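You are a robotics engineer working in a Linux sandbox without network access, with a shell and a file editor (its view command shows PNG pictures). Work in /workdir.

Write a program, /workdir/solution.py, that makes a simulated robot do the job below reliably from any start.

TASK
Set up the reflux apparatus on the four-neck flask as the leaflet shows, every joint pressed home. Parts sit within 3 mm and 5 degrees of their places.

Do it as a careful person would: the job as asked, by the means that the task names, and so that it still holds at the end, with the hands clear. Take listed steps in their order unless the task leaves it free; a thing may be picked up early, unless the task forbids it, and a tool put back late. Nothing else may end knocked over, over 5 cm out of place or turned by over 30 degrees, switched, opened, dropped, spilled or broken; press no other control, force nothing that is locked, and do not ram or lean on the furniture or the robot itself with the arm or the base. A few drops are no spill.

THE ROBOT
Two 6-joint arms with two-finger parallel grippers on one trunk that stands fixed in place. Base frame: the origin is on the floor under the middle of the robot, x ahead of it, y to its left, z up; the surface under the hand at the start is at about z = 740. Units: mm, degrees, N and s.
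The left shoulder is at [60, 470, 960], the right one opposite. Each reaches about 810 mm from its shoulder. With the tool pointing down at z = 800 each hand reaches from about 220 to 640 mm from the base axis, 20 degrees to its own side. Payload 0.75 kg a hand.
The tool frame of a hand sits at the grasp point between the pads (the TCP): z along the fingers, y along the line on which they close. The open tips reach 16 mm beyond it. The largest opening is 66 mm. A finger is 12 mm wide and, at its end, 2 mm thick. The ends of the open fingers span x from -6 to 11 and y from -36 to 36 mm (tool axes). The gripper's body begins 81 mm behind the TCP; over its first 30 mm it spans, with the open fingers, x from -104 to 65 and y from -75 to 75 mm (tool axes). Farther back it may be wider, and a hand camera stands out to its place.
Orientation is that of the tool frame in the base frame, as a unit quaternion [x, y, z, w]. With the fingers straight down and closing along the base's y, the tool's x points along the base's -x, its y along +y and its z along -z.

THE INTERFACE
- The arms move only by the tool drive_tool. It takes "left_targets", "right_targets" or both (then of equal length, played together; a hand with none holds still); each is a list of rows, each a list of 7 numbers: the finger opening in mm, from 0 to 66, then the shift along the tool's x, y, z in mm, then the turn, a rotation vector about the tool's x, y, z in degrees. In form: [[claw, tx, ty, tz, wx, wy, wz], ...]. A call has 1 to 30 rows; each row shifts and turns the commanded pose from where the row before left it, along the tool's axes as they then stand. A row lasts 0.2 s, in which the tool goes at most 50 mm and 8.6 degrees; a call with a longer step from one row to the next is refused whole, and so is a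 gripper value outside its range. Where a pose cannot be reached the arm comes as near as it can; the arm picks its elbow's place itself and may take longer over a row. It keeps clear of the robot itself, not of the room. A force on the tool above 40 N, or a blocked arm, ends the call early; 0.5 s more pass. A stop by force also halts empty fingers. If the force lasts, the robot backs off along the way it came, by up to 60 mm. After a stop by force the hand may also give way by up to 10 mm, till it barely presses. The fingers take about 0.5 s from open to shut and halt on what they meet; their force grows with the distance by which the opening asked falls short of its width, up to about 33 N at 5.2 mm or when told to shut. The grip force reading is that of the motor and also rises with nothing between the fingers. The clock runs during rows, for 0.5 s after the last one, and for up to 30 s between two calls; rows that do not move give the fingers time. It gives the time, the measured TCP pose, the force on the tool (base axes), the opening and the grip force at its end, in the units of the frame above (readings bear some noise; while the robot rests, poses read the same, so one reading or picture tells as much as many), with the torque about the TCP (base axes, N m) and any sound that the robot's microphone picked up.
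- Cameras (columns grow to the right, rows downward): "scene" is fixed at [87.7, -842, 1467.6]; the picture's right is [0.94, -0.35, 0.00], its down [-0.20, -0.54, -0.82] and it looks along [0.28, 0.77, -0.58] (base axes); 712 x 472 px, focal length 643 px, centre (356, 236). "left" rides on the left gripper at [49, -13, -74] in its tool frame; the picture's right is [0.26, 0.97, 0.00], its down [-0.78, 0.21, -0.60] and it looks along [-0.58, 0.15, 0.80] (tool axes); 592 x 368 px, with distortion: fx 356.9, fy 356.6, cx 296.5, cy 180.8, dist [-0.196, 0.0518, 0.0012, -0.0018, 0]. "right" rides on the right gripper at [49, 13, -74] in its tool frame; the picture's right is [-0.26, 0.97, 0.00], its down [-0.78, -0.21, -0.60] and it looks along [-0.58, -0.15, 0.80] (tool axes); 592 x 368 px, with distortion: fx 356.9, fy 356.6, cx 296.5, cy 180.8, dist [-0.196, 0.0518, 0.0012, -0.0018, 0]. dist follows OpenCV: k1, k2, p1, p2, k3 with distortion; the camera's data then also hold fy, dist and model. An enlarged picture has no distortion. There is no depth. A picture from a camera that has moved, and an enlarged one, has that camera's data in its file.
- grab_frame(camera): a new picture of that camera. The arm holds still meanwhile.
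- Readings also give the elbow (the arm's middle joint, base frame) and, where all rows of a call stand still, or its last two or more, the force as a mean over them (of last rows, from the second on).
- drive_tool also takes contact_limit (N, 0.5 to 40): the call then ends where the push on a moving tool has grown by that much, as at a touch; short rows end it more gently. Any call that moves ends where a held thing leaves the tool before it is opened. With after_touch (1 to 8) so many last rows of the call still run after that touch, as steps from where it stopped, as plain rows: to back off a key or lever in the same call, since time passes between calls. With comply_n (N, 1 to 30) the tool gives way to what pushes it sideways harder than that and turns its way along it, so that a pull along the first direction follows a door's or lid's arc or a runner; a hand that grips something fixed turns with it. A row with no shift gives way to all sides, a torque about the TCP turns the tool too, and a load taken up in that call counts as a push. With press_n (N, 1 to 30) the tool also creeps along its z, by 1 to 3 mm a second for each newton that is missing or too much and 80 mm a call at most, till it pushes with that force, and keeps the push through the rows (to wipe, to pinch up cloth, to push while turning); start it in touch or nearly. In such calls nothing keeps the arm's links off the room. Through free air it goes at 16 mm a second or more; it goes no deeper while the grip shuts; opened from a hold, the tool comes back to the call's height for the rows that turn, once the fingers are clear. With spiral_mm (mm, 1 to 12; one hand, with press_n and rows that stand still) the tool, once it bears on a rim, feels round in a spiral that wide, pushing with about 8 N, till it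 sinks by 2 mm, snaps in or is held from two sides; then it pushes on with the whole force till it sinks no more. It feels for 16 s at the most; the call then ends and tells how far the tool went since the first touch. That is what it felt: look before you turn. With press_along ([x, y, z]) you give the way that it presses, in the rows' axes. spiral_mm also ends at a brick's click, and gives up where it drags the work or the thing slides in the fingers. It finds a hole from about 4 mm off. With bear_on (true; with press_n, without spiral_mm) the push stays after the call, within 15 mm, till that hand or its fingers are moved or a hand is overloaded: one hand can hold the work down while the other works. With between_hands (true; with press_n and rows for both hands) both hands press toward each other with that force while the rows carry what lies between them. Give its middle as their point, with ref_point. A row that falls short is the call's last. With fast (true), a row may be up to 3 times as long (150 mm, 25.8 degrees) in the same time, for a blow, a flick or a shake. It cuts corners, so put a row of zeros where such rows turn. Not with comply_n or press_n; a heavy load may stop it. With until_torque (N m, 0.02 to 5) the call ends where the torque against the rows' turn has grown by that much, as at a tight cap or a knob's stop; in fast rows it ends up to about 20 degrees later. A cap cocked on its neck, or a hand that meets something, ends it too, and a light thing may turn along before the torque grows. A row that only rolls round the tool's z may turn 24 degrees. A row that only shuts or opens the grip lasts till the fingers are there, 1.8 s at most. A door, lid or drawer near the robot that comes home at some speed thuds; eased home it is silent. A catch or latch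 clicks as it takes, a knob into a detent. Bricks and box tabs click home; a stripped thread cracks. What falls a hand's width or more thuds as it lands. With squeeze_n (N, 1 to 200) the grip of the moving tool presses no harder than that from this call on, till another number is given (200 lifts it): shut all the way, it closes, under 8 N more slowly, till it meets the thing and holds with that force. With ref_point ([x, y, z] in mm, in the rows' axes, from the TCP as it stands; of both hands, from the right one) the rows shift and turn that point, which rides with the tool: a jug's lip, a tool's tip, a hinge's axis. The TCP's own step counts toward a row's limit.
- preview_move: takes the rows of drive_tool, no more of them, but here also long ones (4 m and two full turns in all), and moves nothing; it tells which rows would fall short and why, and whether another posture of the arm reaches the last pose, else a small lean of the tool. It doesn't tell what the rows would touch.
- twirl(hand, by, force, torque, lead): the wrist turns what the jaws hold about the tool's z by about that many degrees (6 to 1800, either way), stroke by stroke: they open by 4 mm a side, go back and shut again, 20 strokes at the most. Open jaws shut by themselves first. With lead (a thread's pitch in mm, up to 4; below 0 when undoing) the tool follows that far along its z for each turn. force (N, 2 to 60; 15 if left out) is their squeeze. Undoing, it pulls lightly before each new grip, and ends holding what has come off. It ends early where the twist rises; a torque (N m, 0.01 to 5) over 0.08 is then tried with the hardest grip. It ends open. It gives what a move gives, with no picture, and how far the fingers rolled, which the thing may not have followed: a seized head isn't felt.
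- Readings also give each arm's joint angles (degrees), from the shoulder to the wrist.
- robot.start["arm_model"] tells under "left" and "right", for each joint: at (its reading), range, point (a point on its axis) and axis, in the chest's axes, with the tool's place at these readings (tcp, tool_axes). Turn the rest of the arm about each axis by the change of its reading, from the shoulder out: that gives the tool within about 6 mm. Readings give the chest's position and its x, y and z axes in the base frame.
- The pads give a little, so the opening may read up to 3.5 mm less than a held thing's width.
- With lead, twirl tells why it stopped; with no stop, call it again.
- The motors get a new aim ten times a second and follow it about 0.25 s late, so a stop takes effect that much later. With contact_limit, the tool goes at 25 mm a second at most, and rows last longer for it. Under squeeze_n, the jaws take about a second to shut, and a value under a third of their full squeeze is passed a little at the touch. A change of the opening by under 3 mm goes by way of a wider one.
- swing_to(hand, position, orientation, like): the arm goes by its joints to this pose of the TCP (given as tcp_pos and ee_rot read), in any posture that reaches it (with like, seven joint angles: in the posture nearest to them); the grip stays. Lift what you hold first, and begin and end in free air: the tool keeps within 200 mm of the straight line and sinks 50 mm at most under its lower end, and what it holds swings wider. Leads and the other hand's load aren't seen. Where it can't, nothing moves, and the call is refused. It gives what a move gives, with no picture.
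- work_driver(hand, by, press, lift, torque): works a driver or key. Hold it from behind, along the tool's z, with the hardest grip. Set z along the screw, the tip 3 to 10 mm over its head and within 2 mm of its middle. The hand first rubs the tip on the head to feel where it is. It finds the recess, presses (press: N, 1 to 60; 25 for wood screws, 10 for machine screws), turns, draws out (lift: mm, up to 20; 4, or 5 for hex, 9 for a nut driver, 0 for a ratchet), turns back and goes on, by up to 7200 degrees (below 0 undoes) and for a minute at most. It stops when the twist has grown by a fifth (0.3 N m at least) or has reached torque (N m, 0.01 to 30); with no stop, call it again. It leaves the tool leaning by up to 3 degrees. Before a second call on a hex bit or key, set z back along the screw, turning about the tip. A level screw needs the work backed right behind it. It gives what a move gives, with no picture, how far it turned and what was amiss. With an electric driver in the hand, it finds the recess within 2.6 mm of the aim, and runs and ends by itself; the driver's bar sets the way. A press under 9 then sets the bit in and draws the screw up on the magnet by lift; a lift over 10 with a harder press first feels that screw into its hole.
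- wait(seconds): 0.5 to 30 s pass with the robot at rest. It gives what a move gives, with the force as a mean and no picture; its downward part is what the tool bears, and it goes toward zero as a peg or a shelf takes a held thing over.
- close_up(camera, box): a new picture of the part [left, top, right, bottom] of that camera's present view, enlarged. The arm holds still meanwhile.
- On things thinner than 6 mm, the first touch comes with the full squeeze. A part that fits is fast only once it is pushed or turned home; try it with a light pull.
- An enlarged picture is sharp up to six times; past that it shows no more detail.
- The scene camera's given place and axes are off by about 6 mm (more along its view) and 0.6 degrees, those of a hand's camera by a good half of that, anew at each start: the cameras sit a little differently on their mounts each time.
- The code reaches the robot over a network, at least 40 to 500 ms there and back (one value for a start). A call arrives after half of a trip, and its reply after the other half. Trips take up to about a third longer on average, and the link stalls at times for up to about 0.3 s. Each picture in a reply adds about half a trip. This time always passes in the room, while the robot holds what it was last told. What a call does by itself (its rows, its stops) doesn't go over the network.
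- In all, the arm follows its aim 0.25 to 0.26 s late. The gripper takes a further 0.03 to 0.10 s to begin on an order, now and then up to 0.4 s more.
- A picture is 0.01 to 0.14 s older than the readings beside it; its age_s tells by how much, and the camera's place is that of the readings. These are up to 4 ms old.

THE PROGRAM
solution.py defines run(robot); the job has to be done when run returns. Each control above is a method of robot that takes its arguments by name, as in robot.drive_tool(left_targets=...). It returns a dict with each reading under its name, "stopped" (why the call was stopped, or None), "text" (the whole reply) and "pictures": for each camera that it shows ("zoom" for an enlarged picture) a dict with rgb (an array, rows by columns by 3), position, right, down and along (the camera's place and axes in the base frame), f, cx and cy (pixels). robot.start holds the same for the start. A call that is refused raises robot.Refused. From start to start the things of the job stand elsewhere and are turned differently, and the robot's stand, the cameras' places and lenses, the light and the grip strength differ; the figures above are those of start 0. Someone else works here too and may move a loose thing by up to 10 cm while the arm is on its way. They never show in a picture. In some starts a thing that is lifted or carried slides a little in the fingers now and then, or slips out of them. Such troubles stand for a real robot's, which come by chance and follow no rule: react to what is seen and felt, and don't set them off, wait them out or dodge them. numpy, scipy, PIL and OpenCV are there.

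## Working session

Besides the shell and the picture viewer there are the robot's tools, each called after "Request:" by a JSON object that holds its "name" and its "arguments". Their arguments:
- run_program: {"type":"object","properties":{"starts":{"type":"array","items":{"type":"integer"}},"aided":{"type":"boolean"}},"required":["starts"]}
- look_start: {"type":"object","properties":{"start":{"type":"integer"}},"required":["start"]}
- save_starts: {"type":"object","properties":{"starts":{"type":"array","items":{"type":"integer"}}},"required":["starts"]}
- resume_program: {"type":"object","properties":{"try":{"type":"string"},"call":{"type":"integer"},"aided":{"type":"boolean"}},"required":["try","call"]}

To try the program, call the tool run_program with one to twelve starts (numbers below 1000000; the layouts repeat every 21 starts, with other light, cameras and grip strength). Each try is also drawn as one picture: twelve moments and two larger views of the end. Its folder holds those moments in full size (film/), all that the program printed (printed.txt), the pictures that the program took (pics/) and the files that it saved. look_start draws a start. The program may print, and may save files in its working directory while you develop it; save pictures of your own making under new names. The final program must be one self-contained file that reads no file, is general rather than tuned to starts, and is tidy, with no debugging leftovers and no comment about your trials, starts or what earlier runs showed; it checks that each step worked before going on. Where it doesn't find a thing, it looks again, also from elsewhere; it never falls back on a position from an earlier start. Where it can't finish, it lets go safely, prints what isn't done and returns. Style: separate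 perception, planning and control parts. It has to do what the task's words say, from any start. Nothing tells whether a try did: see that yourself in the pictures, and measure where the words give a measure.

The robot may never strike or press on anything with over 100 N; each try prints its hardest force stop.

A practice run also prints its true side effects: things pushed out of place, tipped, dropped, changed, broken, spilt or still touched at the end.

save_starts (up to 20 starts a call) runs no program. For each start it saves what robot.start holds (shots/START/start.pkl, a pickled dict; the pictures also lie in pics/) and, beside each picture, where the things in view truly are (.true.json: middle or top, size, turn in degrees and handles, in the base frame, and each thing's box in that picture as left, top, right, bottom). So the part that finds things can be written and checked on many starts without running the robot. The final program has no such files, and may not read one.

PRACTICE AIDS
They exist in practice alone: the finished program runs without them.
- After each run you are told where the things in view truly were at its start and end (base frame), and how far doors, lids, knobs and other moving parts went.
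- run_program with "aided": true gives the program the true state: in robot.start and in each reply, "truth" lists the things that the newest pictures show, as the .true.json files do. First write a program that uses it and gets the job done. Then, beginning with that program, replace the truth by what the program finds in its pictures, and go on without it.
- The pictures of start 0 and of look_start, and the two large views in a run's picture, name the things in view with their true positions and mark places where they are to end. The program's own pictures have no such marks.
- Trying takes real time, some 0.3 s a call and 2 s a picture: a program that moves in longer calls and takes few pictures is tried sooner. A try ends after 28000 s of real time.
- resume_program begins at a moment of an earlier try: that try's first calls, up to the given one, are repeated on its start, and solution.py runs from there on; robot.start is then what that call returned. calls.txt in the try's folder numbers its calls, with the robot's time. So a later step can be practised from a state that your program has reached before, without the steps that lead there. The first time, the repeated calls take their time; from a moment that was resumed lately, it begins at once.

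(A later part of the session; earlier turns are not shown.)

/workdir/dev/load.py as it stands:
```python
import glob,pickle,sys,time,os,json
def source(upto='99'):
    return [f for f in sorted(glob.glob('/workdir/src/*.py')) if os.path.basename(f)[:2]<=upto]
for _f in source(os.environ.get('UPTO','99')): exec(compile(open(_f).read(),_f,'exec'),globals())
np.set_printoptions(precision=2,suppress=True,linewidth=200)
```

```bash
cd /workdir; cat src/70_job.py; cat dev/devrun.py; head -c 600 src/95_network.py
```

```text
class Mover:
    """Moves the arms through the room, and looks at things from where they are best seen."""

    def __init__(self, robot):
        self.body = Body(robot)
        self.arms, self.watch = self.body.arms, Watch(self.body)
        self.world = self.watch.world
        self.planner = Planner(self.world, self.arms)

    def frame(self, name):
        return self.world.frame(name, self.watch.postures)

    def tool(self, hand):
        return self.world.kinematics(hand).forward(self.arms[hand].q)

    def held(self, hand):
        return next((name for name, holder in self.world.holders.items() if holder == hand), None)

    def go(self, hand, posture, also=Solids()):
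        arm = self.arms[hand]
        route = self.planner.route(hand, posture, also)
        if route is None:
            raise Setback(f'the {hand} arm finds no free way')
        arm.travel(route[1:], 0.7 if self.held(hand) else 1.0)

    def line(self, hand, tool, **options):
        self.arms[hand].line(self.world.kinematics(hand), tool, **options)

    def park(self, hand):
        if np.abs(self.arms[hand].q - Planner.PARKED[hand]).max() > 4:
            self.go(hand, Planner.PARKED[hand])

    def open_wide(self, hand):
        if self.arms[hand].claw < Arm.WIDEST and self.planner.space(hand).clearance(self.arms[hand].q) > 22:
            self.arms[hand].grip(Arm.WIDEST)

    def look_at(self, points, hands=HANDS, margin=30.0, **wishes):
        """A list with one view of the points from a free hand; it is empty if none gets to see them."""
        offers = [offer for hand in hands if not self.held(hand) for offer in self.planner.viewpoints(hand, points, **wishes)]
        for _, hand, posture in sorted(offers, key=lambda offer: -offer[0])[:4]:
            route = self.planner.route(hand, posture, tries=120)
            if route:
                self.open_wide(hand)
                self.arms[hand].travel(route[1:])
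                self.open_wide(hand)
                return [self.watch.take(hand, points, margin)]
        return []

    def _unknown_side(self, place, views):
        """A doubt that is largest in the direction in which the views tell least about a place."""
        knowledge = 0.1 * np.eye(3)
        for view in views:
            eye = self.world.eye(view.picture.camera, view.postures)
            if view.picture.shows(carry(inverse(eye), place), 20):
                along = unit(place - eye[:3, 3])
                knowledge += np.eye(3) - np.outer(along, along)
        return np.linalg.inv(knowledge)

    def _sweep(self):
        """Places on the table that together cover the work place."""
        middle = self.world.frame('stand')[:3, 3] if 'stand' in self.world.anchors else np.array([430, -50, TABLE])
        return [middle + (x, y, 50) for x, y in ((0, 200), (0, -180), (40, 40), (-40, -60), (-120, 150), (100, -200))]

    def survey(self):
        """Looks the work place over from above, and finds all things of the job."""
        self.planner.lacking = set(SHAPES)
        views = self.watch.first_views()
        self.park('right')
        views += self.watch.overview()
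        for attempt in range(3):
            places = self._sweep()
            for hand, turn in (('left', (0, 2, 4, 0)), ('right', (1, 3, 5, 1))):
                for i in turn:
                    area = places[i] + np.transpose(combinations((-120, 0, 120), (-170, 0, 170), 0))
                    views += self.look_at(area, [hand], 300, doubt=self._unknown_side(places[i], views), nearest=330)
                self.park(hand)
            self.watch.take_stock(views)
            if 'stand' in self.world.anchors:
                return self.find([name for name in SHAPES if name != 'stand'], views, located=True)
        raise Setback('the flask is not to be seen')

    def find(self, names, views, located=False):
        """Looks for things from ever new places, until it is sure where they are."""
        leads = {name: [carry(self.frame(name), SHAPES[name].middle * UP)] * 2 if name in self.world.anchors else []
                 for name in names}
        looks = dict.fromkeys(names, 0)
        while True:
            for name in names if not located else ():
                self.watch.recognise(name, views)
            located = False
            self.planner.lacking = {name for name in PARTS if name not in self.world.anchors}
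            names = [name for name in names if not self.watch.settles(name, views)
                     and looks[name] < (12 if name in self.planner.lacking else 3)]
            if not names:
                break
            name = min(names, key=looks.get)
            fresh = self._look_for(name, leads[name], looks[name], views)
            looks[name] += 1
            self.watch.absorb(fresh)
            views = views + fresh
        if self.planner.lacking:
            raise Setback(f"the {' and the '.join(sorted(self.planner.lacking))} cannot be found")

    def _look_for(self, name, leads, looks, views):
        """New views of where a thing is thought to be, was last, is hinted at, or might be."""
        if name in self.world.anchors:
            points, margin = self.watch.marks_of(name), 60
        elif name == 'leaflet':
            points, margin = self.world.frame('stand')[None, :3, 3] + (200, -100, 130), 400
        else:
            hints = Search(self.world, views).hints(name)
            places = [*leads, *hints[:2], *hints[:1], *self._sweep()]
            points, margin = places[looks % len(places)][None], 140
        doubt = self._unknown_side(points.mean(0), views[-3:])
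        fresh = self.look_at(points, margin=margin, about_things=[name], doubt=doubt, nearest=200 + margin / 2)
        return fresh + [self.watch.take('scene', points, margin)] * 1 if looks % 2 == 0 else fresh


class Handler(Mover):
    """Picks parts up, passes them from hand to hand and puts them in their places, by eye and by feel."""

    STAND_OFF = (130.0, 100.0, 75.0)
    NUDGED = (2, 2, 1, 1.5, 1.5, 2)                 # what may have happened to a part that stands loose
    GRIPPED = (1.5, 0.5, 1.5, 0.7, 2.5, 0.7)        # to a part as the fingers close, in the tool's axes
    SLID = [(1.5, 0.2, 1.5, 0.2, 1.5, 0.2), (6, 1, 6, 1, 10, 1)]
    RIM = (7, 4, 1.5, -1, -3, -5.5, -9)             # mm above a socket's mouth at which the tip is steered
    LAG = 3.0                                       # mm by which the tip may trail before it counts as caught

    def _pivot(self, name):
        """The tool's axes, at the point of a part's axis that lies between the pads."""
        hold = inverse(self.world.local(name))
        pads = carry(hold, 8 * UP)
        return pose(hold[:3, :3], pads[2] * UP)

    def _track(self, name, views, spreads, pivot=pose()):
        """Follows a thing into new views, allowing for ever larger moves; tells whether they show it."""
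        before = self.world.mean.copy(), self.world.covariance.copy()
        for spread in spreads:
            self.world.loosen(name, spread, pivot)
            self.watch.absorb(views, name)
            if self.watch.evidence(name, views).confirms:
                return True
            self.world.mean, self.world.covariance = (values.copy() for values in before)
        return False

    def check_table(self, views):
        """Finds again those loose things that the views show to have moved."""
        moved = [name for name in self.world.anchors if name not in ('stand', 'leaflet')
                 and not self.world.holders[name] and self.watch.evidence(name, views).denies]
        if moved:
            self.find(moved, views)
        return bool(moved)

    def _sight(self, name, hand, others=()):
        """Makes sure from a hand's camera, and from others if need be, that a part is where it was."""
        pivot, views = pose(place=PARTS[name].middle * UP), []
        for camera in (hand, 'scene', *others):
            views.append(self.watch.take(camera, self.watch.marks_of(name), 60))
            if self._track(name, views, [self.NUDGED], pivot):
                return views
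        self.find([name], views + self.watch.overview())
        raise Setback(f'the {name} was not where it had been')

    def _approach(self, name, reach):
        """Brings an open hand up to a part by sight, and stops short of it."""
        hand, kinematics = reach.hand, self.world.kinematics(reach.hand)
        self.park(other(hand)) if not self.held(other(hand)) else None
        self.open_wide(hand)
        stops = self.planner.stand_off(reach, self.STAND_OFF)
        if self.planner.space(hand).clearance(stops[0][1]) < 8:
            self.arms[hand].grip(reach.opening)
        self.go(hand, stops[0][1])
        self.arms[hand].grip(reach.opening) if self.arms[hand].claw != reach.opening else None
        for i, (back, _) in enumerate(stops):
            if i:
                self.line(hand, lifted(self.frame(name) @ reach.hold, -back))
            views = self._sight(name, hand)
            step = gap(reach.frame @ reach.hold, self.frame(name) @ reach.hold)
            if not self.world.holders[name] and (self.check_table(views) or norm(step[:3]) > 6 or norm(step[3:]) > 5):
                raise Setback(f'things near the {name} are not where they had been')

    def _grasp(self, name, reach):
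        hand, arm = reach.hand, self.arms[reach.hand]
        self._approach(name, reach)
        tool, pads = self.frame(name) @ reach.hold, 8 * UP
        try:
            self.line(hand, lifted(tool, -8), pace=8)
            arm.edge(self.world.kinematics(hand), lifted(tool, -3), pads)
            arm.settle(self.world.kinematics(hand), tool, pads)
            local = inverse(self.tool(hand)) @ self.frame(name)
            arm.grip(0)
            if not -4.5 < arm.width - reach.width < 2.5:
                raise Setback(f'the fingers closed to {arm.width:.0f} mm, not on the {name}')
        except Setback:
            self._withdraw(hand, reach.opening)
            raise
        self.world.put(name, centred(local), (0.2, 0.2, 0.2, 0.1, 0.1, 5), hand)
        self.world.loosen(name, self.GRIPPED, self._pivot(name))

    def _withdraw(self, hand, opening):
        self.arms[hand].relax()
        self.arms[hand].grip(opening)
        self.line(hand, lifted(self.tool(hand), -BACK), pace=8)

    def check_hold(self, name, near=()):
        """Finds how a part sits in the fingers, and how the things named near stand to it."""
        hand = self.world.holders[name]
        if self.arms[hand].width < 2:
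            raise Setback(f'the {name} slipped from the fingers')
        points = np.r_[self.watch.marks_of(name), np.reshape(near, (-1, 3))]
        views = [self.watch.take(hand), self.watch.take('scene', points)]
        for attempt in range(3):
            if self._track(name, views, self.SLID, self._pivot(name)):
                return views
            views += self.look_at(points, about_things=[name], doubt=self._unknown_side(points.mean(0), views))
        frame = Search(self.world, views).locate(name, 3.0)
        if frame is not None and norm(carry(inverse(frame), self.tool(hand)[:3, 3])[:2]) < 25:
            self.world.put(name, inverse(self.tool(hand)) @ frame, Watch.FOUND[True], hand)
            self.world.fit(name, views)
        raise Setback(f'the {name} has shifted in the fingers')

    def pick(self, name, reach):
        self._grasp(name, reach)
        self.line(reach.hand, shifted(self.tool(reach.hand), reach.lift), pace=6, free=False)
        self.check_hold(name)

    def hand_over(self, name, gift, take):
        self.park(take.hand)
        self.go(gift.hand, gift.posture)
        self.check_hold(name)
        self._grasp(name, take)
        self._withdraw(gift.hand, gift.opening)
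        self.check_hold(name)

    def put(self, name, reach, home):
        """Lowers a part into a place and lets go of it; one that goes home is pressed until it snaps."""
        hand, lowering = reach.hand, Lowering(self, name, reach)
        self.park(other(hand))
        self.go(hand, self.world.kinematics(hand).nearest(lowering.tool(lowering.top), reach.posture))
        self._take_aim(name, reach, lowering)
        try:
            lowering.descend(home)
        except Setback:
            if self.arms[hand].width > 2:
                self.line(hand, lowering.tool(lowering.top), pace=6, free=False)
            raise
        frame = self.frame(name)
        self.world.put(name, frame, (1, 1, 1.5, 1, 1, 3))
        self._withdraw(hand, reach.opening)

    def _take_aim(self, name, reach, lowering):
        """Looks at a held part and at its place until it is sure how the one lies to the other."""
        mouth = lowering.frame(lowering.depth)[:3, 3]
        views = self.check_hold(name, mouth)
        for _ in range(2):
            doubt = lowering.doubt()
            if np.trace(doubt) < 0.05 * (_ + 1) ** 3:
                break
            points = np.array([mouth + 3 * lowering.way, self.frame(name)[:3, 3]])
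            sweep = self.planner.sweep(reach)
            fresh = self.look_at(points, margin=50, about_things=[name], doubt=doubt, also=sweep)
            self.watch.absorb(fresh)
        step = gap(reach.frame @ reach.hold, lowering.tool(0))
        if norm(step[:3]) > 5 or norm(step[3:]) > 5:
            raise Setback(f'the {name} sits otherwise in the fingers than it did')


def centred(local):
    """A part's frame in the tool's axes, once the pads have pressed its axis into their middle."""
    axis = local[:3, 2]
    between = local[:3, 3] + axis * ((8 * UP - local[:3, 3]) @ axis)
    turn = rotation(np.degrees(np.cross(axis, unit(axis * (1, 0, 1)))))
    return pose(turn @ local[:3, :3], between * (1, 0, 1) + turn @ (local[:3, 3] - between))


class Lowering:
    """The way of a held part down into a place. Heights are mm above where it is to end."""

    RIM = np.array([7, 4, 1.5, -1, -3, -5.5, -9])   # mm above the mouth at which the tip is steered
    LAG = 3.0                                       # mm by which the tip may trail before it counts as caught
    PRESS = 9.0                                     # mm by which the command may go beyond the seat

    def __init__(self, mover, name, reach):
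        self.mover, self.world, self.name, self.hand, self.host = mover, mover.world, name, reach.hand, reach.host
        self.place = inverse(self.world.frame(reach.host)) @ reach.frame
        self.way, self.top = unit(reach.lift), norm(reach.lift)
        self.depth = self.top - HOVER

    def frame(self, height):
        return shifted(self.world.frame(self.host) @ self.place, height * self.way)

    def tool(self, height):
        return self.frame(height) @ inverse(self.world.local(self.name))

    def offset(self):
        """The tip's height, and how far it lies aside."""
        offset = self.mover.frame(self.name)[:3, 3] - self.frame(0)[:3, 3]
        return offset @ self.way, norm(offset - self.way * (offset @ self.way))

    def doubt(self):
        """The covariance of how far the tip lies aside from the mouth."""
        mouth = carry(inverse(self.world.frame(self.host)), self.frame(self.depth)[:3, 3])
        postures, across = self.mover.watch.postures, np.eye(3) - np.outer(self.way, self.way)
        return self.world.doubt(lambda states: (self.world.frame(self.name, postures, states)[:, :3, 3]
                                                - carry(self.world.frame(self.host, state=states), mouth)) @ across)

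    def _step(self, height):
        """Sends the tip to a height, and tells by how much it trails."""
        arm, kinematics, free = self.mover.arms[self.hand], self.world.kinematics(self.hand), height > self.depth + 1
        if self.offset()[0] - height > 12:
            arm.line(kinematics, self.tool(height), pace=6, free=free)
        else:
            arm.edge(kinematics, self.tool(height), self.world.local(self.name)[:3, 3], free)
        if arm.width < 2:
            raise Setback(f'the {self.name} slipped from the fingers')
        return self.offset()[0] - height

    def descend(self, home):
        sounds = self.mover.body.sounds
        sounds.clear()
        entry = [self.depth + 12, *(self.depth + self.RIM)]
        further = np.linspace(entry[-1], 4, int(entry[-1] / (7 if self.depth < 60 else 20)) + 2)[1:]
        for height in [height for height in (*entry, *further) if height >= 4]:
            if self._step(height) > self.LAG and 'snap' not in sounds:
                raise Setback(f'the {self.name} caught on its way in')
            if home and 'snap' in sounds:
                return
        for height in np.arange(1.5, -self.PRESS - 1 if home else -2, -1.5):
            lag = self._step(height)
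            if 'snap' in sounds if home else lag > 1.5:
                return
        if home:
            raise Setback(f'the {self.name} did not snap home')


class Job(Handler):
    """Takes the leaflet's steps in their order, and goes over again what did not work."""

    PATIENCE = 12       # setbacks in a row

    def __init__(self, robot):
        super().__init__(robot)
        self.todo = list(SEATS)
        self.aside, self.reviewed = None, False
        self.origin, self.shunned, self.passes = pose(), [], 0

    def faced(self, name):
        return name in FACINGS and self.passes < 3

    def fetch(self):
        """Picks up the next part, or one that has to be set aside first."""
        self.park('right')
        views = self.watch.overview()
        for name in self.todo:
            self.world.loosen(name, np.array(self.NUDGED) / 3, pose(place=PARTS[name].middle * UP))
        self.watch.absorb(views)
        self.check_table(views)
        places = np.array([self.watch.marks_of(name)[:2] for name in SEATS])
        if self.reviewed is False or norm(places - self.reviewed)[[list(SEATS).index(n) for n in self.todo]].max() > 8:
            self.aside, self.reviewed = self.planner.in_the_way(self.todo), places
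        name = self.aside or self.todo[0]
        reach = self.planner.picking(name, self.faced(name), not self.aside, self.shunned)
        if reach is None:
            self.find([name], views)
            raise Setback(f'no hand gets at the {name}')
        self.origin = reach.frame
        self.shunned.append(reach)
        self.pick(name, reach)

    def deliver(self, name):
        """Brings a held part home, or a step nearer to it."""
        faced, homeward = self.faced(name), name != self.aside and name == self.todo[0]
        reach = homeward and self.planner.seating(name, faced)
        if reach:
            self.put(name, reach, home=True)
            self.todo.remove(name)
            self.passes, self.shunned = 0, []
            return
        self.passes += homeward
        pair = homeward and self.planner.handover(name, faced)
        reach = None if pair and pair[1].direct else self.planner.resting(name, self.todo, faced, self.origin)
        if reach and (reach.direct or not pair):
            self.put(name, reach, home=False)
            self.reviewed, self.shunned = False, []
        elif pair := pair or self.planner.handover(name, faced):
            self.hand_over(name, *pair)
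        else:
            raise Setback(f'there is no place to bring the {name} to')

    def advance(self):
        if 'stand' not in self.world.anchors:
            return self.survey()
        for hand in HANDS:
            if (name := self.held(hand)) and self.arms[hand].width < 2:
                self.world.put(name, shifted(self.frame(name), -UP * (self.frame(name)[2, 3] - TABLE)), np.ones(6))
                self.arms[hand].grip(30)
                return self.find([name], self.watch.overview())
            if name:
                return self.deliver(name)
        if lacking := [name for name in PARTS if name not in self.world.anchors]:
            return self.find(lacking, self.watch.overview())
        return self.fetch()

    def run(self):
        setbacks = 0
        while self.todo and setbacks < self.PATIENCE:
            left = len(self.todo)
            try:
                self.advance()
            except Setback as setback:
                print(f'Going over it again: {setback}.')
                setbacks += 1
            if len(self.todo) < left:
                setbacks = 0
        for hand in HANDS:
            self.park(hand)
        print('Not done: ' + ', '.join(self.todo) if self.todo else 'The apparatus is set up.')


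def run(robot):
    Job(robot).run()
"""dev harness: runs src/ with tracing into log.txt and labelled views into views.pkl"""
import load,functools,traceback
from load import *
NAMES={'red septum':'septum','thermometer adapter':'adapter','dropping funnel':'funnel','bulb condenser':'condenser','yellow thermometer':'thermometer','green stopper':'stopper','drying tube':'drying tube'}
S=dict(depth=0,t=0,calls=0,pics=0,job=None,truth={},views=[],cpu=time.process_time())
def log(*a): print('%4d %4.0f %3.0f'%(S['calls'],S['t'],time.process_time()-S['cpu']),' '*S['depth']+' '.join(str(x) for x in a),file=S['log'],flush=True)
def desc(r):
    if isinstance(r,Reach):
        z=r.hold[:3,2]; a=angle_between(z,-UP)*(1 if r.hold[2,0]<0 else -1); return '<%s h%.0f a%.0f o%.0f m%.1f %s %s q%s>'%(r.hand[0],(r.hold[2,3]+7*z[2]),a,r.opening,r.merit,r.host[:4],r.frame[:3,3].round().astype(int).tolist(),r.posture.round().astype(int).tolist())
    if isinstance(r,(str,bool,np.bool_)): return str(r)
    if isinstance(r,(float,int,np.floating)): return '%.1f'%r
    if isinstance(r,(list,tuple)) and r and isinstance(r[0],str): return ','.join(r)
    if isinstance(r,(list,tuple)) and r and isinstance(r[0],View): return 'v'+','.join(str(v.i) for v in r[-6:])
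    return ''
def trace(cls,name,after=None,quiet=False):
    f=getattr(cls,name)
    @functools.wraps(f)
    def g(self,*a,**k):
        if not quiet: log(name,*filter(None,map(desc,a)))
        S['depth']+=1
        try:
            r=f(self,*a,**k)
            if after: after(self,r,*a,**k)
            return r
        except Setback as e:
            if not getattr(e,'seen',0): log('!!',e); e.seen=1
            raise
        finally: S['depth']-=1
    setattr(cls,name,g)
def centre(name,F):
    off={'funnel':3.5,'condenser':10.5}.get(name,0); L=210 if name=='thermometer' else PARTS[name].length
    return carry(F,(0,off,L/2))
def errors(names=None):
    j=S['job']; E={n:centre(n,j.frame(n))-t['centre'] for n,t in S['truth'].items() if n in j.world.anchors}
    g=np.median(list(E.values()),0) if E else 0
    return ' '.join('%s%s'%(n[:4],(e-g).round().astype(int).tolist()) for n,e in E.items() if not names or n in names)+' gauge %s'%np.round(g)
class Tap:
    def __init__(s,robot): s.robot=robot; s.start=robot.start; s.Refused=robot.Refused; s.note(robot.start)
    def note(s,r):
        S['t']=r.get('time',S['t'])
        for t in r.get('truth') or []:
            if t['name'] in NAMES: S['truth'][NAMES[t['name']]]=t
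    def __getattr__(s,name):
        def call(**kw):
            S['calls']+=1
            if S['calls']>S['limit'] or os.path.exists('/workdir/STOP') or os.path.exists('STOP'): raise TimeoutError
            r=getattr(s.robot,name)(**kw); s.note(r); S['last']=r
            pickle.dump(dict(n=S['calls'],name=name,kw=kw,r={k:v for k,v in r.items() if k not in('pictures','truth','text')},want=S.pop('want',None)),S['c']); S['c'].flush()
            extra=[l for l in r.get('text','').split('\n') if l.startswith('heard') or 'reach' in l or 'short' in l]
            if extra or r.get('stopped'): log('#',name,r.get('stopped'),extra)
            return r
        return call
def flush_views(watch):
    w=watch.world
    for v in S['views']:
        pickle.dump(dict(i=v.i,cam=v.picture.camera,jpg=cv2.imencode('.jpg',v.picture.rgb[...,::-1],[cv2.IMWRITE_JPEG_QUALITY,96,cv2.IMWRITE_JPEG_SAMPLING_FACTOR,cv2.IMWRITE_JPEG_SAMPLING_FACTOR_444])[1],
            picture={k:x for k,x in v.picture.__dict__.items() if k not in('rgb','tones')},marks=v.marks.__dict__,postures=v.postures,openings=v.openings,call=v.call,truth=v.truth,
            world={k:copy.copy(getattr(w,k)) for k in('mean','anchors','holders')},sd=np.sqrt(np.diag(w.covariance)),cov=w.covariance.copy(),clutter=(w.clutter.frames,w.clutter.sizes)),S['f'])
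    S['f'].flush(); S['views']=[]
def install():
    def viewed(self,v,*a): v.i=S['pics']; v.call=S['calls']; v.truth=(S.get('last') or {}).get('truth'); S['pics']+=1; S['views'].append(v)
    trace(Watch,'_view',viewed,True)
    f=Arm._send
    def send(self,aims):
        if 'stand' in S['job'].world.anchors and S['job'].surveyed: flush_views(S['job'].watch)
        return f(self,aims)
    fo=Arm.follow
    def follow(self,path,free=True): S['want']=dict(hand=self.hand,q0=self.q.copy(),path=np.array(path),aim=self.aim.copy(),side=self.side.copy(),free=free); return fo(self,path,free)
    Arm.follow=follow
    gr=Arm.grip
    def grip(self,o):
        j=S['job']; n=S.get('picking'); at=lambda:(inverse(j.frame(n))@j.tool(self.hand))[:3,3].round(1)
        a=o==0 and at(); gr(self,o)
        if o==0: log('close',S['hold'][:3,3].round(1),a,at())
    Arm.grip=grip
    ap=Handler._approach
    def approach(s,n,r): S['picking']=n; S['hold']=r.hold; return ap(s,n,r)
    Handler._approach=approach
    Arm._send=send; Job.surveyed=False
    def surveyed(self,r): self.surveyed=True; log(errors())
    trace(Mover,'survey',surveyed)
    trace(Watch,'take_stock',lambda s,r,v:log('lacks',[n for n in SHAPES if n not in s.world.anchors],errors()))
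    trace(Mover,'find',lambda s,r,names,*a,**k:log(errors(names)))
    trace(Mover,'look_at',lambda s,r,*a,**k:log('look_at',[(v.i,v.picture.camera) for v in r]),True)
    trace(Handler,'_track',lambda s,r,name,views,*a:log('track',name,r,desc(views),*['%d/%d/%d %d:%.2f;'%(*astuple(e)[:4],e.fidelity) for v in views for e in [s.world.evidence(name,v)]],errors([name]) if S['truth'] else ''),True)
    for n in('pick','put','hand_over'): trace(Handler,n)
    trace(Handler,'_grasp',lambda s,r,name,reach:log('width %.1f of %.1f'%(s.arms[reach.hand].width,reach.width)),True)
    trace(Handler,'_take_aim',lambda s,r,name,reach,l:log('aim sd %.2f'%np.sqrt(np.trace(l.doubt())),'change',gap(reach.frame@reach.hold,l.tool(0)).round(1)),True)
    trace(Planner,'in_the_way',lambda s,r,t:log('in_the_way',r),True)
    def stepped(s,r,h): S.setdefault('steps',[]).append('%.0f:%.1f/%.1f'%(h,r,s.offset()[1]))
    trace(Lowering,'_step',stepped,True)
    d=Lowering.descend
    def descend(s,home):
        S['steps']=[]
        try: return d(s,home)
        finally: log('descend',*S['steps'],'F',np.round(S['last'][s.hand+'_ft_force']))
    Lowering.descend=descend
    trace(Job,'advance',quiet=True)
def run(robot,hook=None,limit=1500,patience=None):
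    S['limit']=limit; Job.PATIENCE=patience or Job.PATIENCE
    S['log']=open('log.txt','w'); S['c']=open('calls.pkl','wb'); S['f']=open('views.pkl','wb'); pickle.dump({k:v if k!='pictures' else {c:{a:(b if a!='rgb' else np.zeros(b.shape,'u1')) for a,b in p.items()} for c,p in v.items()} for k,v in robot.start.items()},S['f'])
    install(); job=S['job']=Job(Tap(robot))
    try: hook(job) if hook else job.run()
    except TimeoutError: log('limit')
    except Exception: log(traceback.format_exc()); print(traceback.format_exc()[-600:])
    finally: flush_views(job.watch); log('end pics',S['pics'])
# --------------------------------------------------------------------------
# The weights of MarkFinder's network, layer by layer
# --------------------------------------------------------------------------
NETWORK = """
{Wp48S^xk9=GL@E0stWa8~^|S5YJf5;esOX{r~_d6MLVZZvYY`2ZYhWZp9<lZ%}9zX^^FAfe&)A2B6T#1x_$sxxZ*cS6ZEnRxG1gf4;d|7|92O2E*`6hnJ9~
5J`J7rPZWI)Dul{?jWtD?76=4-fZ^$+ayIyz@6Z;x=ko@<NbsglfX%gcWrXWm%p<xN`TMYaTWE?Bz(UcufWm!ogNw&M>xS-yt93GPNkA<6pOPOH97OkWth9f
me{5!4C2*s?I^#a)RQDeluLmh90sW~Rv<oatQ&$sW^o~`JbviNc9_Nbpa?F-Fky-{n~FIU7D>x%X>oNI2(fjGuUuQpCId;LVtRfsN6-k!i<EsRmXAZ}DpD*w
d*>$@jX@B<mdf3p
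```

```bash
cd /workdir; cat tmp/b.log | tail -4; ls runs | tail -8; ls runs/026_start2016 | head -20; cut -c1-230 runs/026_start2016/log.txt | head -90; cat dev/load.py; cat solution.py
```

```text
1001 115 0.801 recall 0.433 median 2.08 p90 4.41 false/pic 8.06
2001 244 0.685 recall 0.698 median 2.03 p90 4.31 false/pic 15.60
3001 379 0.615 recall 0.762 median 1.83 p90 4.21 false/pic 15.16
4001 537 0.568 recall 0.794 median 1.79 p90 4.06 false/pic 14.93
022_start2016
023_start2016
024_start2016
025_start1009
025_start2016
026_start1011
026_start1013
026_start2016
calls.pkl
calls.txt
film
film.png
log.txt
pics
printed.txt
solution.py
views.pkl
   0    0   0  survey
   6   11   3    look_at [(6, 'left')]
   8   14   3    look_at [(7, 'left')]
  10   16   3    look_at [(8, 'left')]
  12   18   3    look_at [(9, 'left')]
  15   28   4    look_at [(10, 'right')]
  17   30   4    look_at [(11, 'right')]
  19   34   4    look_at [(12, 'right')]
  21   36   4    look_at [(13, 'right')]
  23   43   4   take_stock v8,9,10,11,12,13
  23   43  12    lacks ['leaflet'] sept[0, 0, 0] adap[0, 0, 0] funn[0, -1, 2] cond[0, 0, 0] ther[0, 0, 0] stop[0, 0, 1] dryi[0, 0, 0] gauge [-4. -2.  1.]
  23   43  12   find adapter,septum,condenser,funnel,drying tube,stopper,thermometer,holder,rack,leaflet v8,9,10,11,12,13
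  25   56  13     look_at [(14, 'right')]
  28   63  14     look_at [(16, 'left')]
  30   66  15     look_at [(17, 'left')]
  31   66  16    sept[0, 0, 0] adap[0, 0, 0] funn[0, -1, 2] cond[0, 0, 0] ther[0, 0, 0] stop[0, 0, 1] dryi[0, 0, 0] gauge [-4. -2.  1.]
  31   66  16   sept[0, 0, 0] adap[0, 0, 0] funn[0, -1, 2] cond[0, 0, 0] ther[0, 0, 0] stop[0, 0, 1] dryi[0, 0, 0] gauge [-4. -2.  1.]
  35   72  24   in_the_way None
  35   72  26  pick adapter <r h46 a-20 o50 m18.6 stan [426, -280, 741] q[19, 34, 96, 20, 61, 45]>
  40   96  26     track adapter True v22 3/2/0 67:0.92; adap[0, 0, 0] gauge [-4. -2.  1.]
  42   99  26     track adapter True v23 3/2/0 46:0.88; adap[-1, 0, 0] gauge [-4. -2.  1.]
  55  114  26    close [ 2.4  0.  52.1] [ 0.8 -0.3 47.8] [ 0.8 -0.4 47.7]
  55  114  26    width 22.1 of 24.0
  58  116  27    track adapter True v24,25 3/1/0 54:0.89; 2/1/0 73:0.76; adap[-1, 0, 0] gauge [-4. -2.  1.]
  58  116  27  put adapter <r h41 a-21 o49 m8.6 stan [396, -189, 861] q[19, 23, 100, 46, 70, 25]>
  61  120  28     track adapter True v26,27 3/0/0 55:0.85; 2/0/0 77:0.75; adap[0, 0, 0] gauge [-4. -2.  1.]
  63  127  28     look_at [(28, 'left')]
  63  127  28    aim sd 0.57 change [-0.  -0.2  0.6 -0.  -0.  -0. ]
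  77  142  28    # drive_tool None ['heard: snap']
  77  142  28   descend 38:-2.3/1.5 33:-0.1/1.3 30:0.6/1.2 27:-1.1/1.4 25:-1.9/1.1 23:-1.6/1.5 20:-0.0/0.7 17:0.7/1.1 13:1.1/0.8 8:0.8/0.4 4:0.1/0.1 2:-0.3/0.2 0:1.0/0.1 -2:1.7/0.7 F [-2. -2.  5.]
  84  151  31  pick septum <r h40 a0 o51 m18.4 stan [279, -97, 740] q[59, 31, 101, 1, 46, -40]>
  89  165  31     track septum True v32 3/3/0 60:0.89; sept[0, 0, 0] gauge [-4. -2.  1.]
  91  168  32     track septum True v33 3/3/0 66:0.86; sept[0, 0, 0] gauge [-4. -2.  1.]
 104  183  32    close [ 0.  -0.  46.5] [ 0.7 -0.2 43.9] [ 0.7 -0.5 43.8]
 104  183  32    width 24.1 of 25.2
 107  185  32    track septum True v34,35 3/1/0 49:0.81; 3/0/0 64:0.79; sept[0, 0, 0] gauge [-4. -2.  1.]
 107  185  32  put septum <r h37 a0 o51 m8.2 stan [359, -152, 861] q[59, 11, 112, -32, 46, -38]>
 110  189  33     track septum True v36,37 3/0/1 47:0.78; 3/2/0 65:0.85; sept[-1, 1, 0] gauge [-4. -2.  1.]
 112  195  34     look_at [(38, 'left')]
 112  195  34    aim sd 0.57 change [-0.2  0.3  0.1 -0.4 -0.1 -0.2]
 125  209  34    # drive_tool None ['heard: snap']
 125  209  34   descend 38:-1.3/3.1 33:-1.1/1.3 30:-0.3/1.0 28:-0.2/0.7 25:-0.7/0.1 23:0.6/1.4 21:0.8/1.6 17:0.9/1.3 13:1.9/1.3 8:0.9/1.0 4:1.3/0.7 2:1.1/0.5 0:0.4/0.4 F [-2. -2.  5.]
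 132  217  38  pick condenser <r h146 a-40 o60 m18.1 stan [314, 139, 741] q[75, 49, 54, -33, 50, -121]>
 137  234  39     track condenser True v42 7/7/0 245:0.88; cond[0, 0, 1] gauge [-4. -2.  1.]
 139  238  39     track condenser True v43 7/3/0 223:0.73; cond[0, 0, 1] gauge [-4. -2.  1.]
 145  246  39    close [  3.2   3.2 151.4] [  3.1   2.1 151.3] [  2.7   1.3 151.4]
 145  246  39    width 33.1 of 34.0
 148  248  40    track condenser True v44,45 5/1/0 128:0.78; 5/1/2 176:0.87; cond[0, 0, 2] gauge [-4. -2.  1.]
 148  248  40  put condenser <r h144 a-41 o60 m8.1 stan [396, -152, 866] q[27, 27, 69, 40, 96, 73]>
 153  264  41     track condenser True v46,47 5/0/0 116:0.86; 4/3/1 141:0.63; cond[0, 1, 0] gauge [-4. -2.  0.]
 155  271  42     look_at [(48, 'left')]
 155  271  42    aim sd 0.54 change [-0.2  0.2  2.5 -0.9 -1.   0.1]
 170  287  42    # drive_tool None ['heard: snap']
 170  287  42   descend 44:-1.9/4.3 39:-0.2/1.3 36:0.8/1.1 34:1.0/0.8 31:0.7/0.7 29:-0.0/0.7 26:0.4/1.1 23:0.3/0.4 18:-0.5/0.4 14:1.6/0.2 9:0.3/0.4 4:0.8/1.2 2:0.7/1.1 0:1.0/1.1 -2:1.5/0.9 F [5. 0. 5.]
 178  300  46  pick funnel <l h127 a0 o58 m18.6 stan [449, 133, 741] q[-40, 36, 71, -3, 71, -140]>
 181  308  46     track funnel True v52 6/2/1 162:0.59; funn[-2, 0, 1] gauge [-4. -2.  0.]
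 183  311  46     track funnel True v53 6/2/0 172:0.84; funn[0, 0, 0] gauge [-4. -2.  0.]
 196  327  47    close [ -0.   0. 134.] [  0.3  -0.3 132.9] [  0.5  -0.5 132.8]
 196  327  47    width 30.6 of 32.0
 199  329  47    track funnel True v54,55 7/3/0 184:0.73; 7/4/0 227:0.78; funn[1, 0, 1] gauge [-4. -2.  0.]
 199  329  47  put funnel <l h125 a1 o58 m8.5 stan [396, -115, 861] q[-51, 41, 47, -21, 69, -67]>
 202  335  48     track funnel True v56,57 7/1/0 186:0.64; 6/2/0 216:0.71; funn[1, 0, 0] gauge [-3. -1.  0.]
 205  342  49     look_at [(58, 'right')]
 205  342  49    aim sd 0.62 change [-1.1  0.5  1.7  0.2 -0.4 -0.4]
 220  359  49    # drive_tool None ['heard: snap']
 220  359  49   descend 38:0.4/2.4 33:-1.0/1.8 30:-0.5/1.7 28:0.8/1.2 25:0.0/1.0 23:-0.8/1.1 20:1.1/0.7 17:-1.2/1.3 13:2.9/0.4 8:2.1/1.0 4:2.4/0.7 2:0.7/0.7 0:1.6/0.6 -2:2.8/0.8 -3:2.9/0.7 F [-8. 11.  0.]
 227  368  51  pick drying tube <r h59 a-40 o53 m18.4 stan [497, -219, 753] q[15, 35, 97, 57, 46, 72]>
 232  386  52     track drying tube True v62 4/4/0 89:0.93; dryi[0, -1, 1] gauge [-3. -1.  0.]
 234  389  52     track drying tube True v63 4/4/0 80:0.76; dryi[0, -2, 1] gauge [-3. -1.  0.]
 234  389  52    !! things near the drying tube are not where they had been
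 239  397  54  pick drying tube <r h71 a20 o53 m18.2 stan [497, -220, 753] q[24, 49, 60, 16, 84, -134]>
 243  408  55     track drying tube True v67 4/4/0 84:0.91; dryi[0, -1, 1] gauge [-3. -2.  0.]
 245  411  56     track drying tube True v68 3/3/0 76:0.77; dryi[0, -1, 0] gauge [-3. -2.  0.]
 257  425  56    close [ 2.3  0.6 77.6] [ 2.5  1.5 78.7] [ 2.3  1.6 78.7]
 257  425  56    width 25.0 of 27.0
 260  427  56    track drying tube True v69,70 4/2/0 72:0.82; 3/2/0 77:0.75; dryi[0, -1, 1] gauge [-3. -2.  0.]
 260  427  56  put drying tube <r h71 a20 o52 m8.5 cond [396, -151, 1029] q[35, 16, 62, 21, 94, -68]>
 263  433  57     track drying tube True v71,72 4/1/0 73:0.78; 3/0/0 72:0.75; dryi[-1, 0, 2] gauge [-3. -2.  0.]
 266  440  58     look_at [(73, 'left')]
 268  442  58     look_at [(74, 'left')]
 268  442  58    aim sd 0.70 change [ 0.   0.5  1.3 -0.7 -0.4  0.2]
 283  459  58    # drive_tool None ['heard: snap']
 283  459  58   descend 38:-1.0/1.0 33:-0.0/1.7 30:0.7/0.5 28:-1.2/0.9 25:-0.0/0.3 23:-1.4/0.1 20:0.2/0.4 17:-0.6/0.4 13:-0.4/0.6 8:0.0/0.2 4:-0.1/0.2 2:1.4/0.4 0:2.8/0.5 -2:4.1/0.4 -3:4.6/0.5 F [-1. -4.  6.]
 290  467  61  pick stopper <r h39 a55 o38 m16.7 stan [321, -161, 740] q[40, 30, 144, -22, -52, 4]>
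 295  482  61     track stopper True v78 2/2/0 88:0.76; stop[0, 0, 0] gauge [-3. -2.  0.]
 297  485  62     track stopper True v79 2/1/1 87:0.76; stop[0, 0, 0] gauge [-3. -2.  0.]
 303  493  62    close [-0.  -9.4 43.1] [-0.4 -9.2 43.3] [-0.2 -9.7 43.1]
 303  493  62    width 24.0 of 25.2
 306  495  63    track stopper True v80,81 3/0/1 85:0.82; 0/0/0 0:0.50; stop[-1, 0, 0] gauge [-3. -2.  0.]
 306  495  63  put stopper <r h39 a56 o51 m8.2 funn [397, -43, 999] q[58, 16, 80, -18, 50, 6]>
import glob,pickle,sys,time,os,json
def source(upto='99'):
    return [f for f in sorted(glob.glob('/workdir/src/*.py')) if os.path.basename(f)[:2]<=upto]
for _f in source(os.environ.get('UPTO','99')): exec(compile(open(_f).read(),_f,'exec'),globals())
np.set_printoptions(precision=2,suppress=True,linewidth=200)
import os,sys
os.environ['OMP_NUM_THREADS']=os.environ['OPENBLAS_NUM_THREADS']='1'
sys.path.insert(0,'/workdir/dev')
import devrun
def run(robot): devrun.run(robot,limit=500,patience=3)
```

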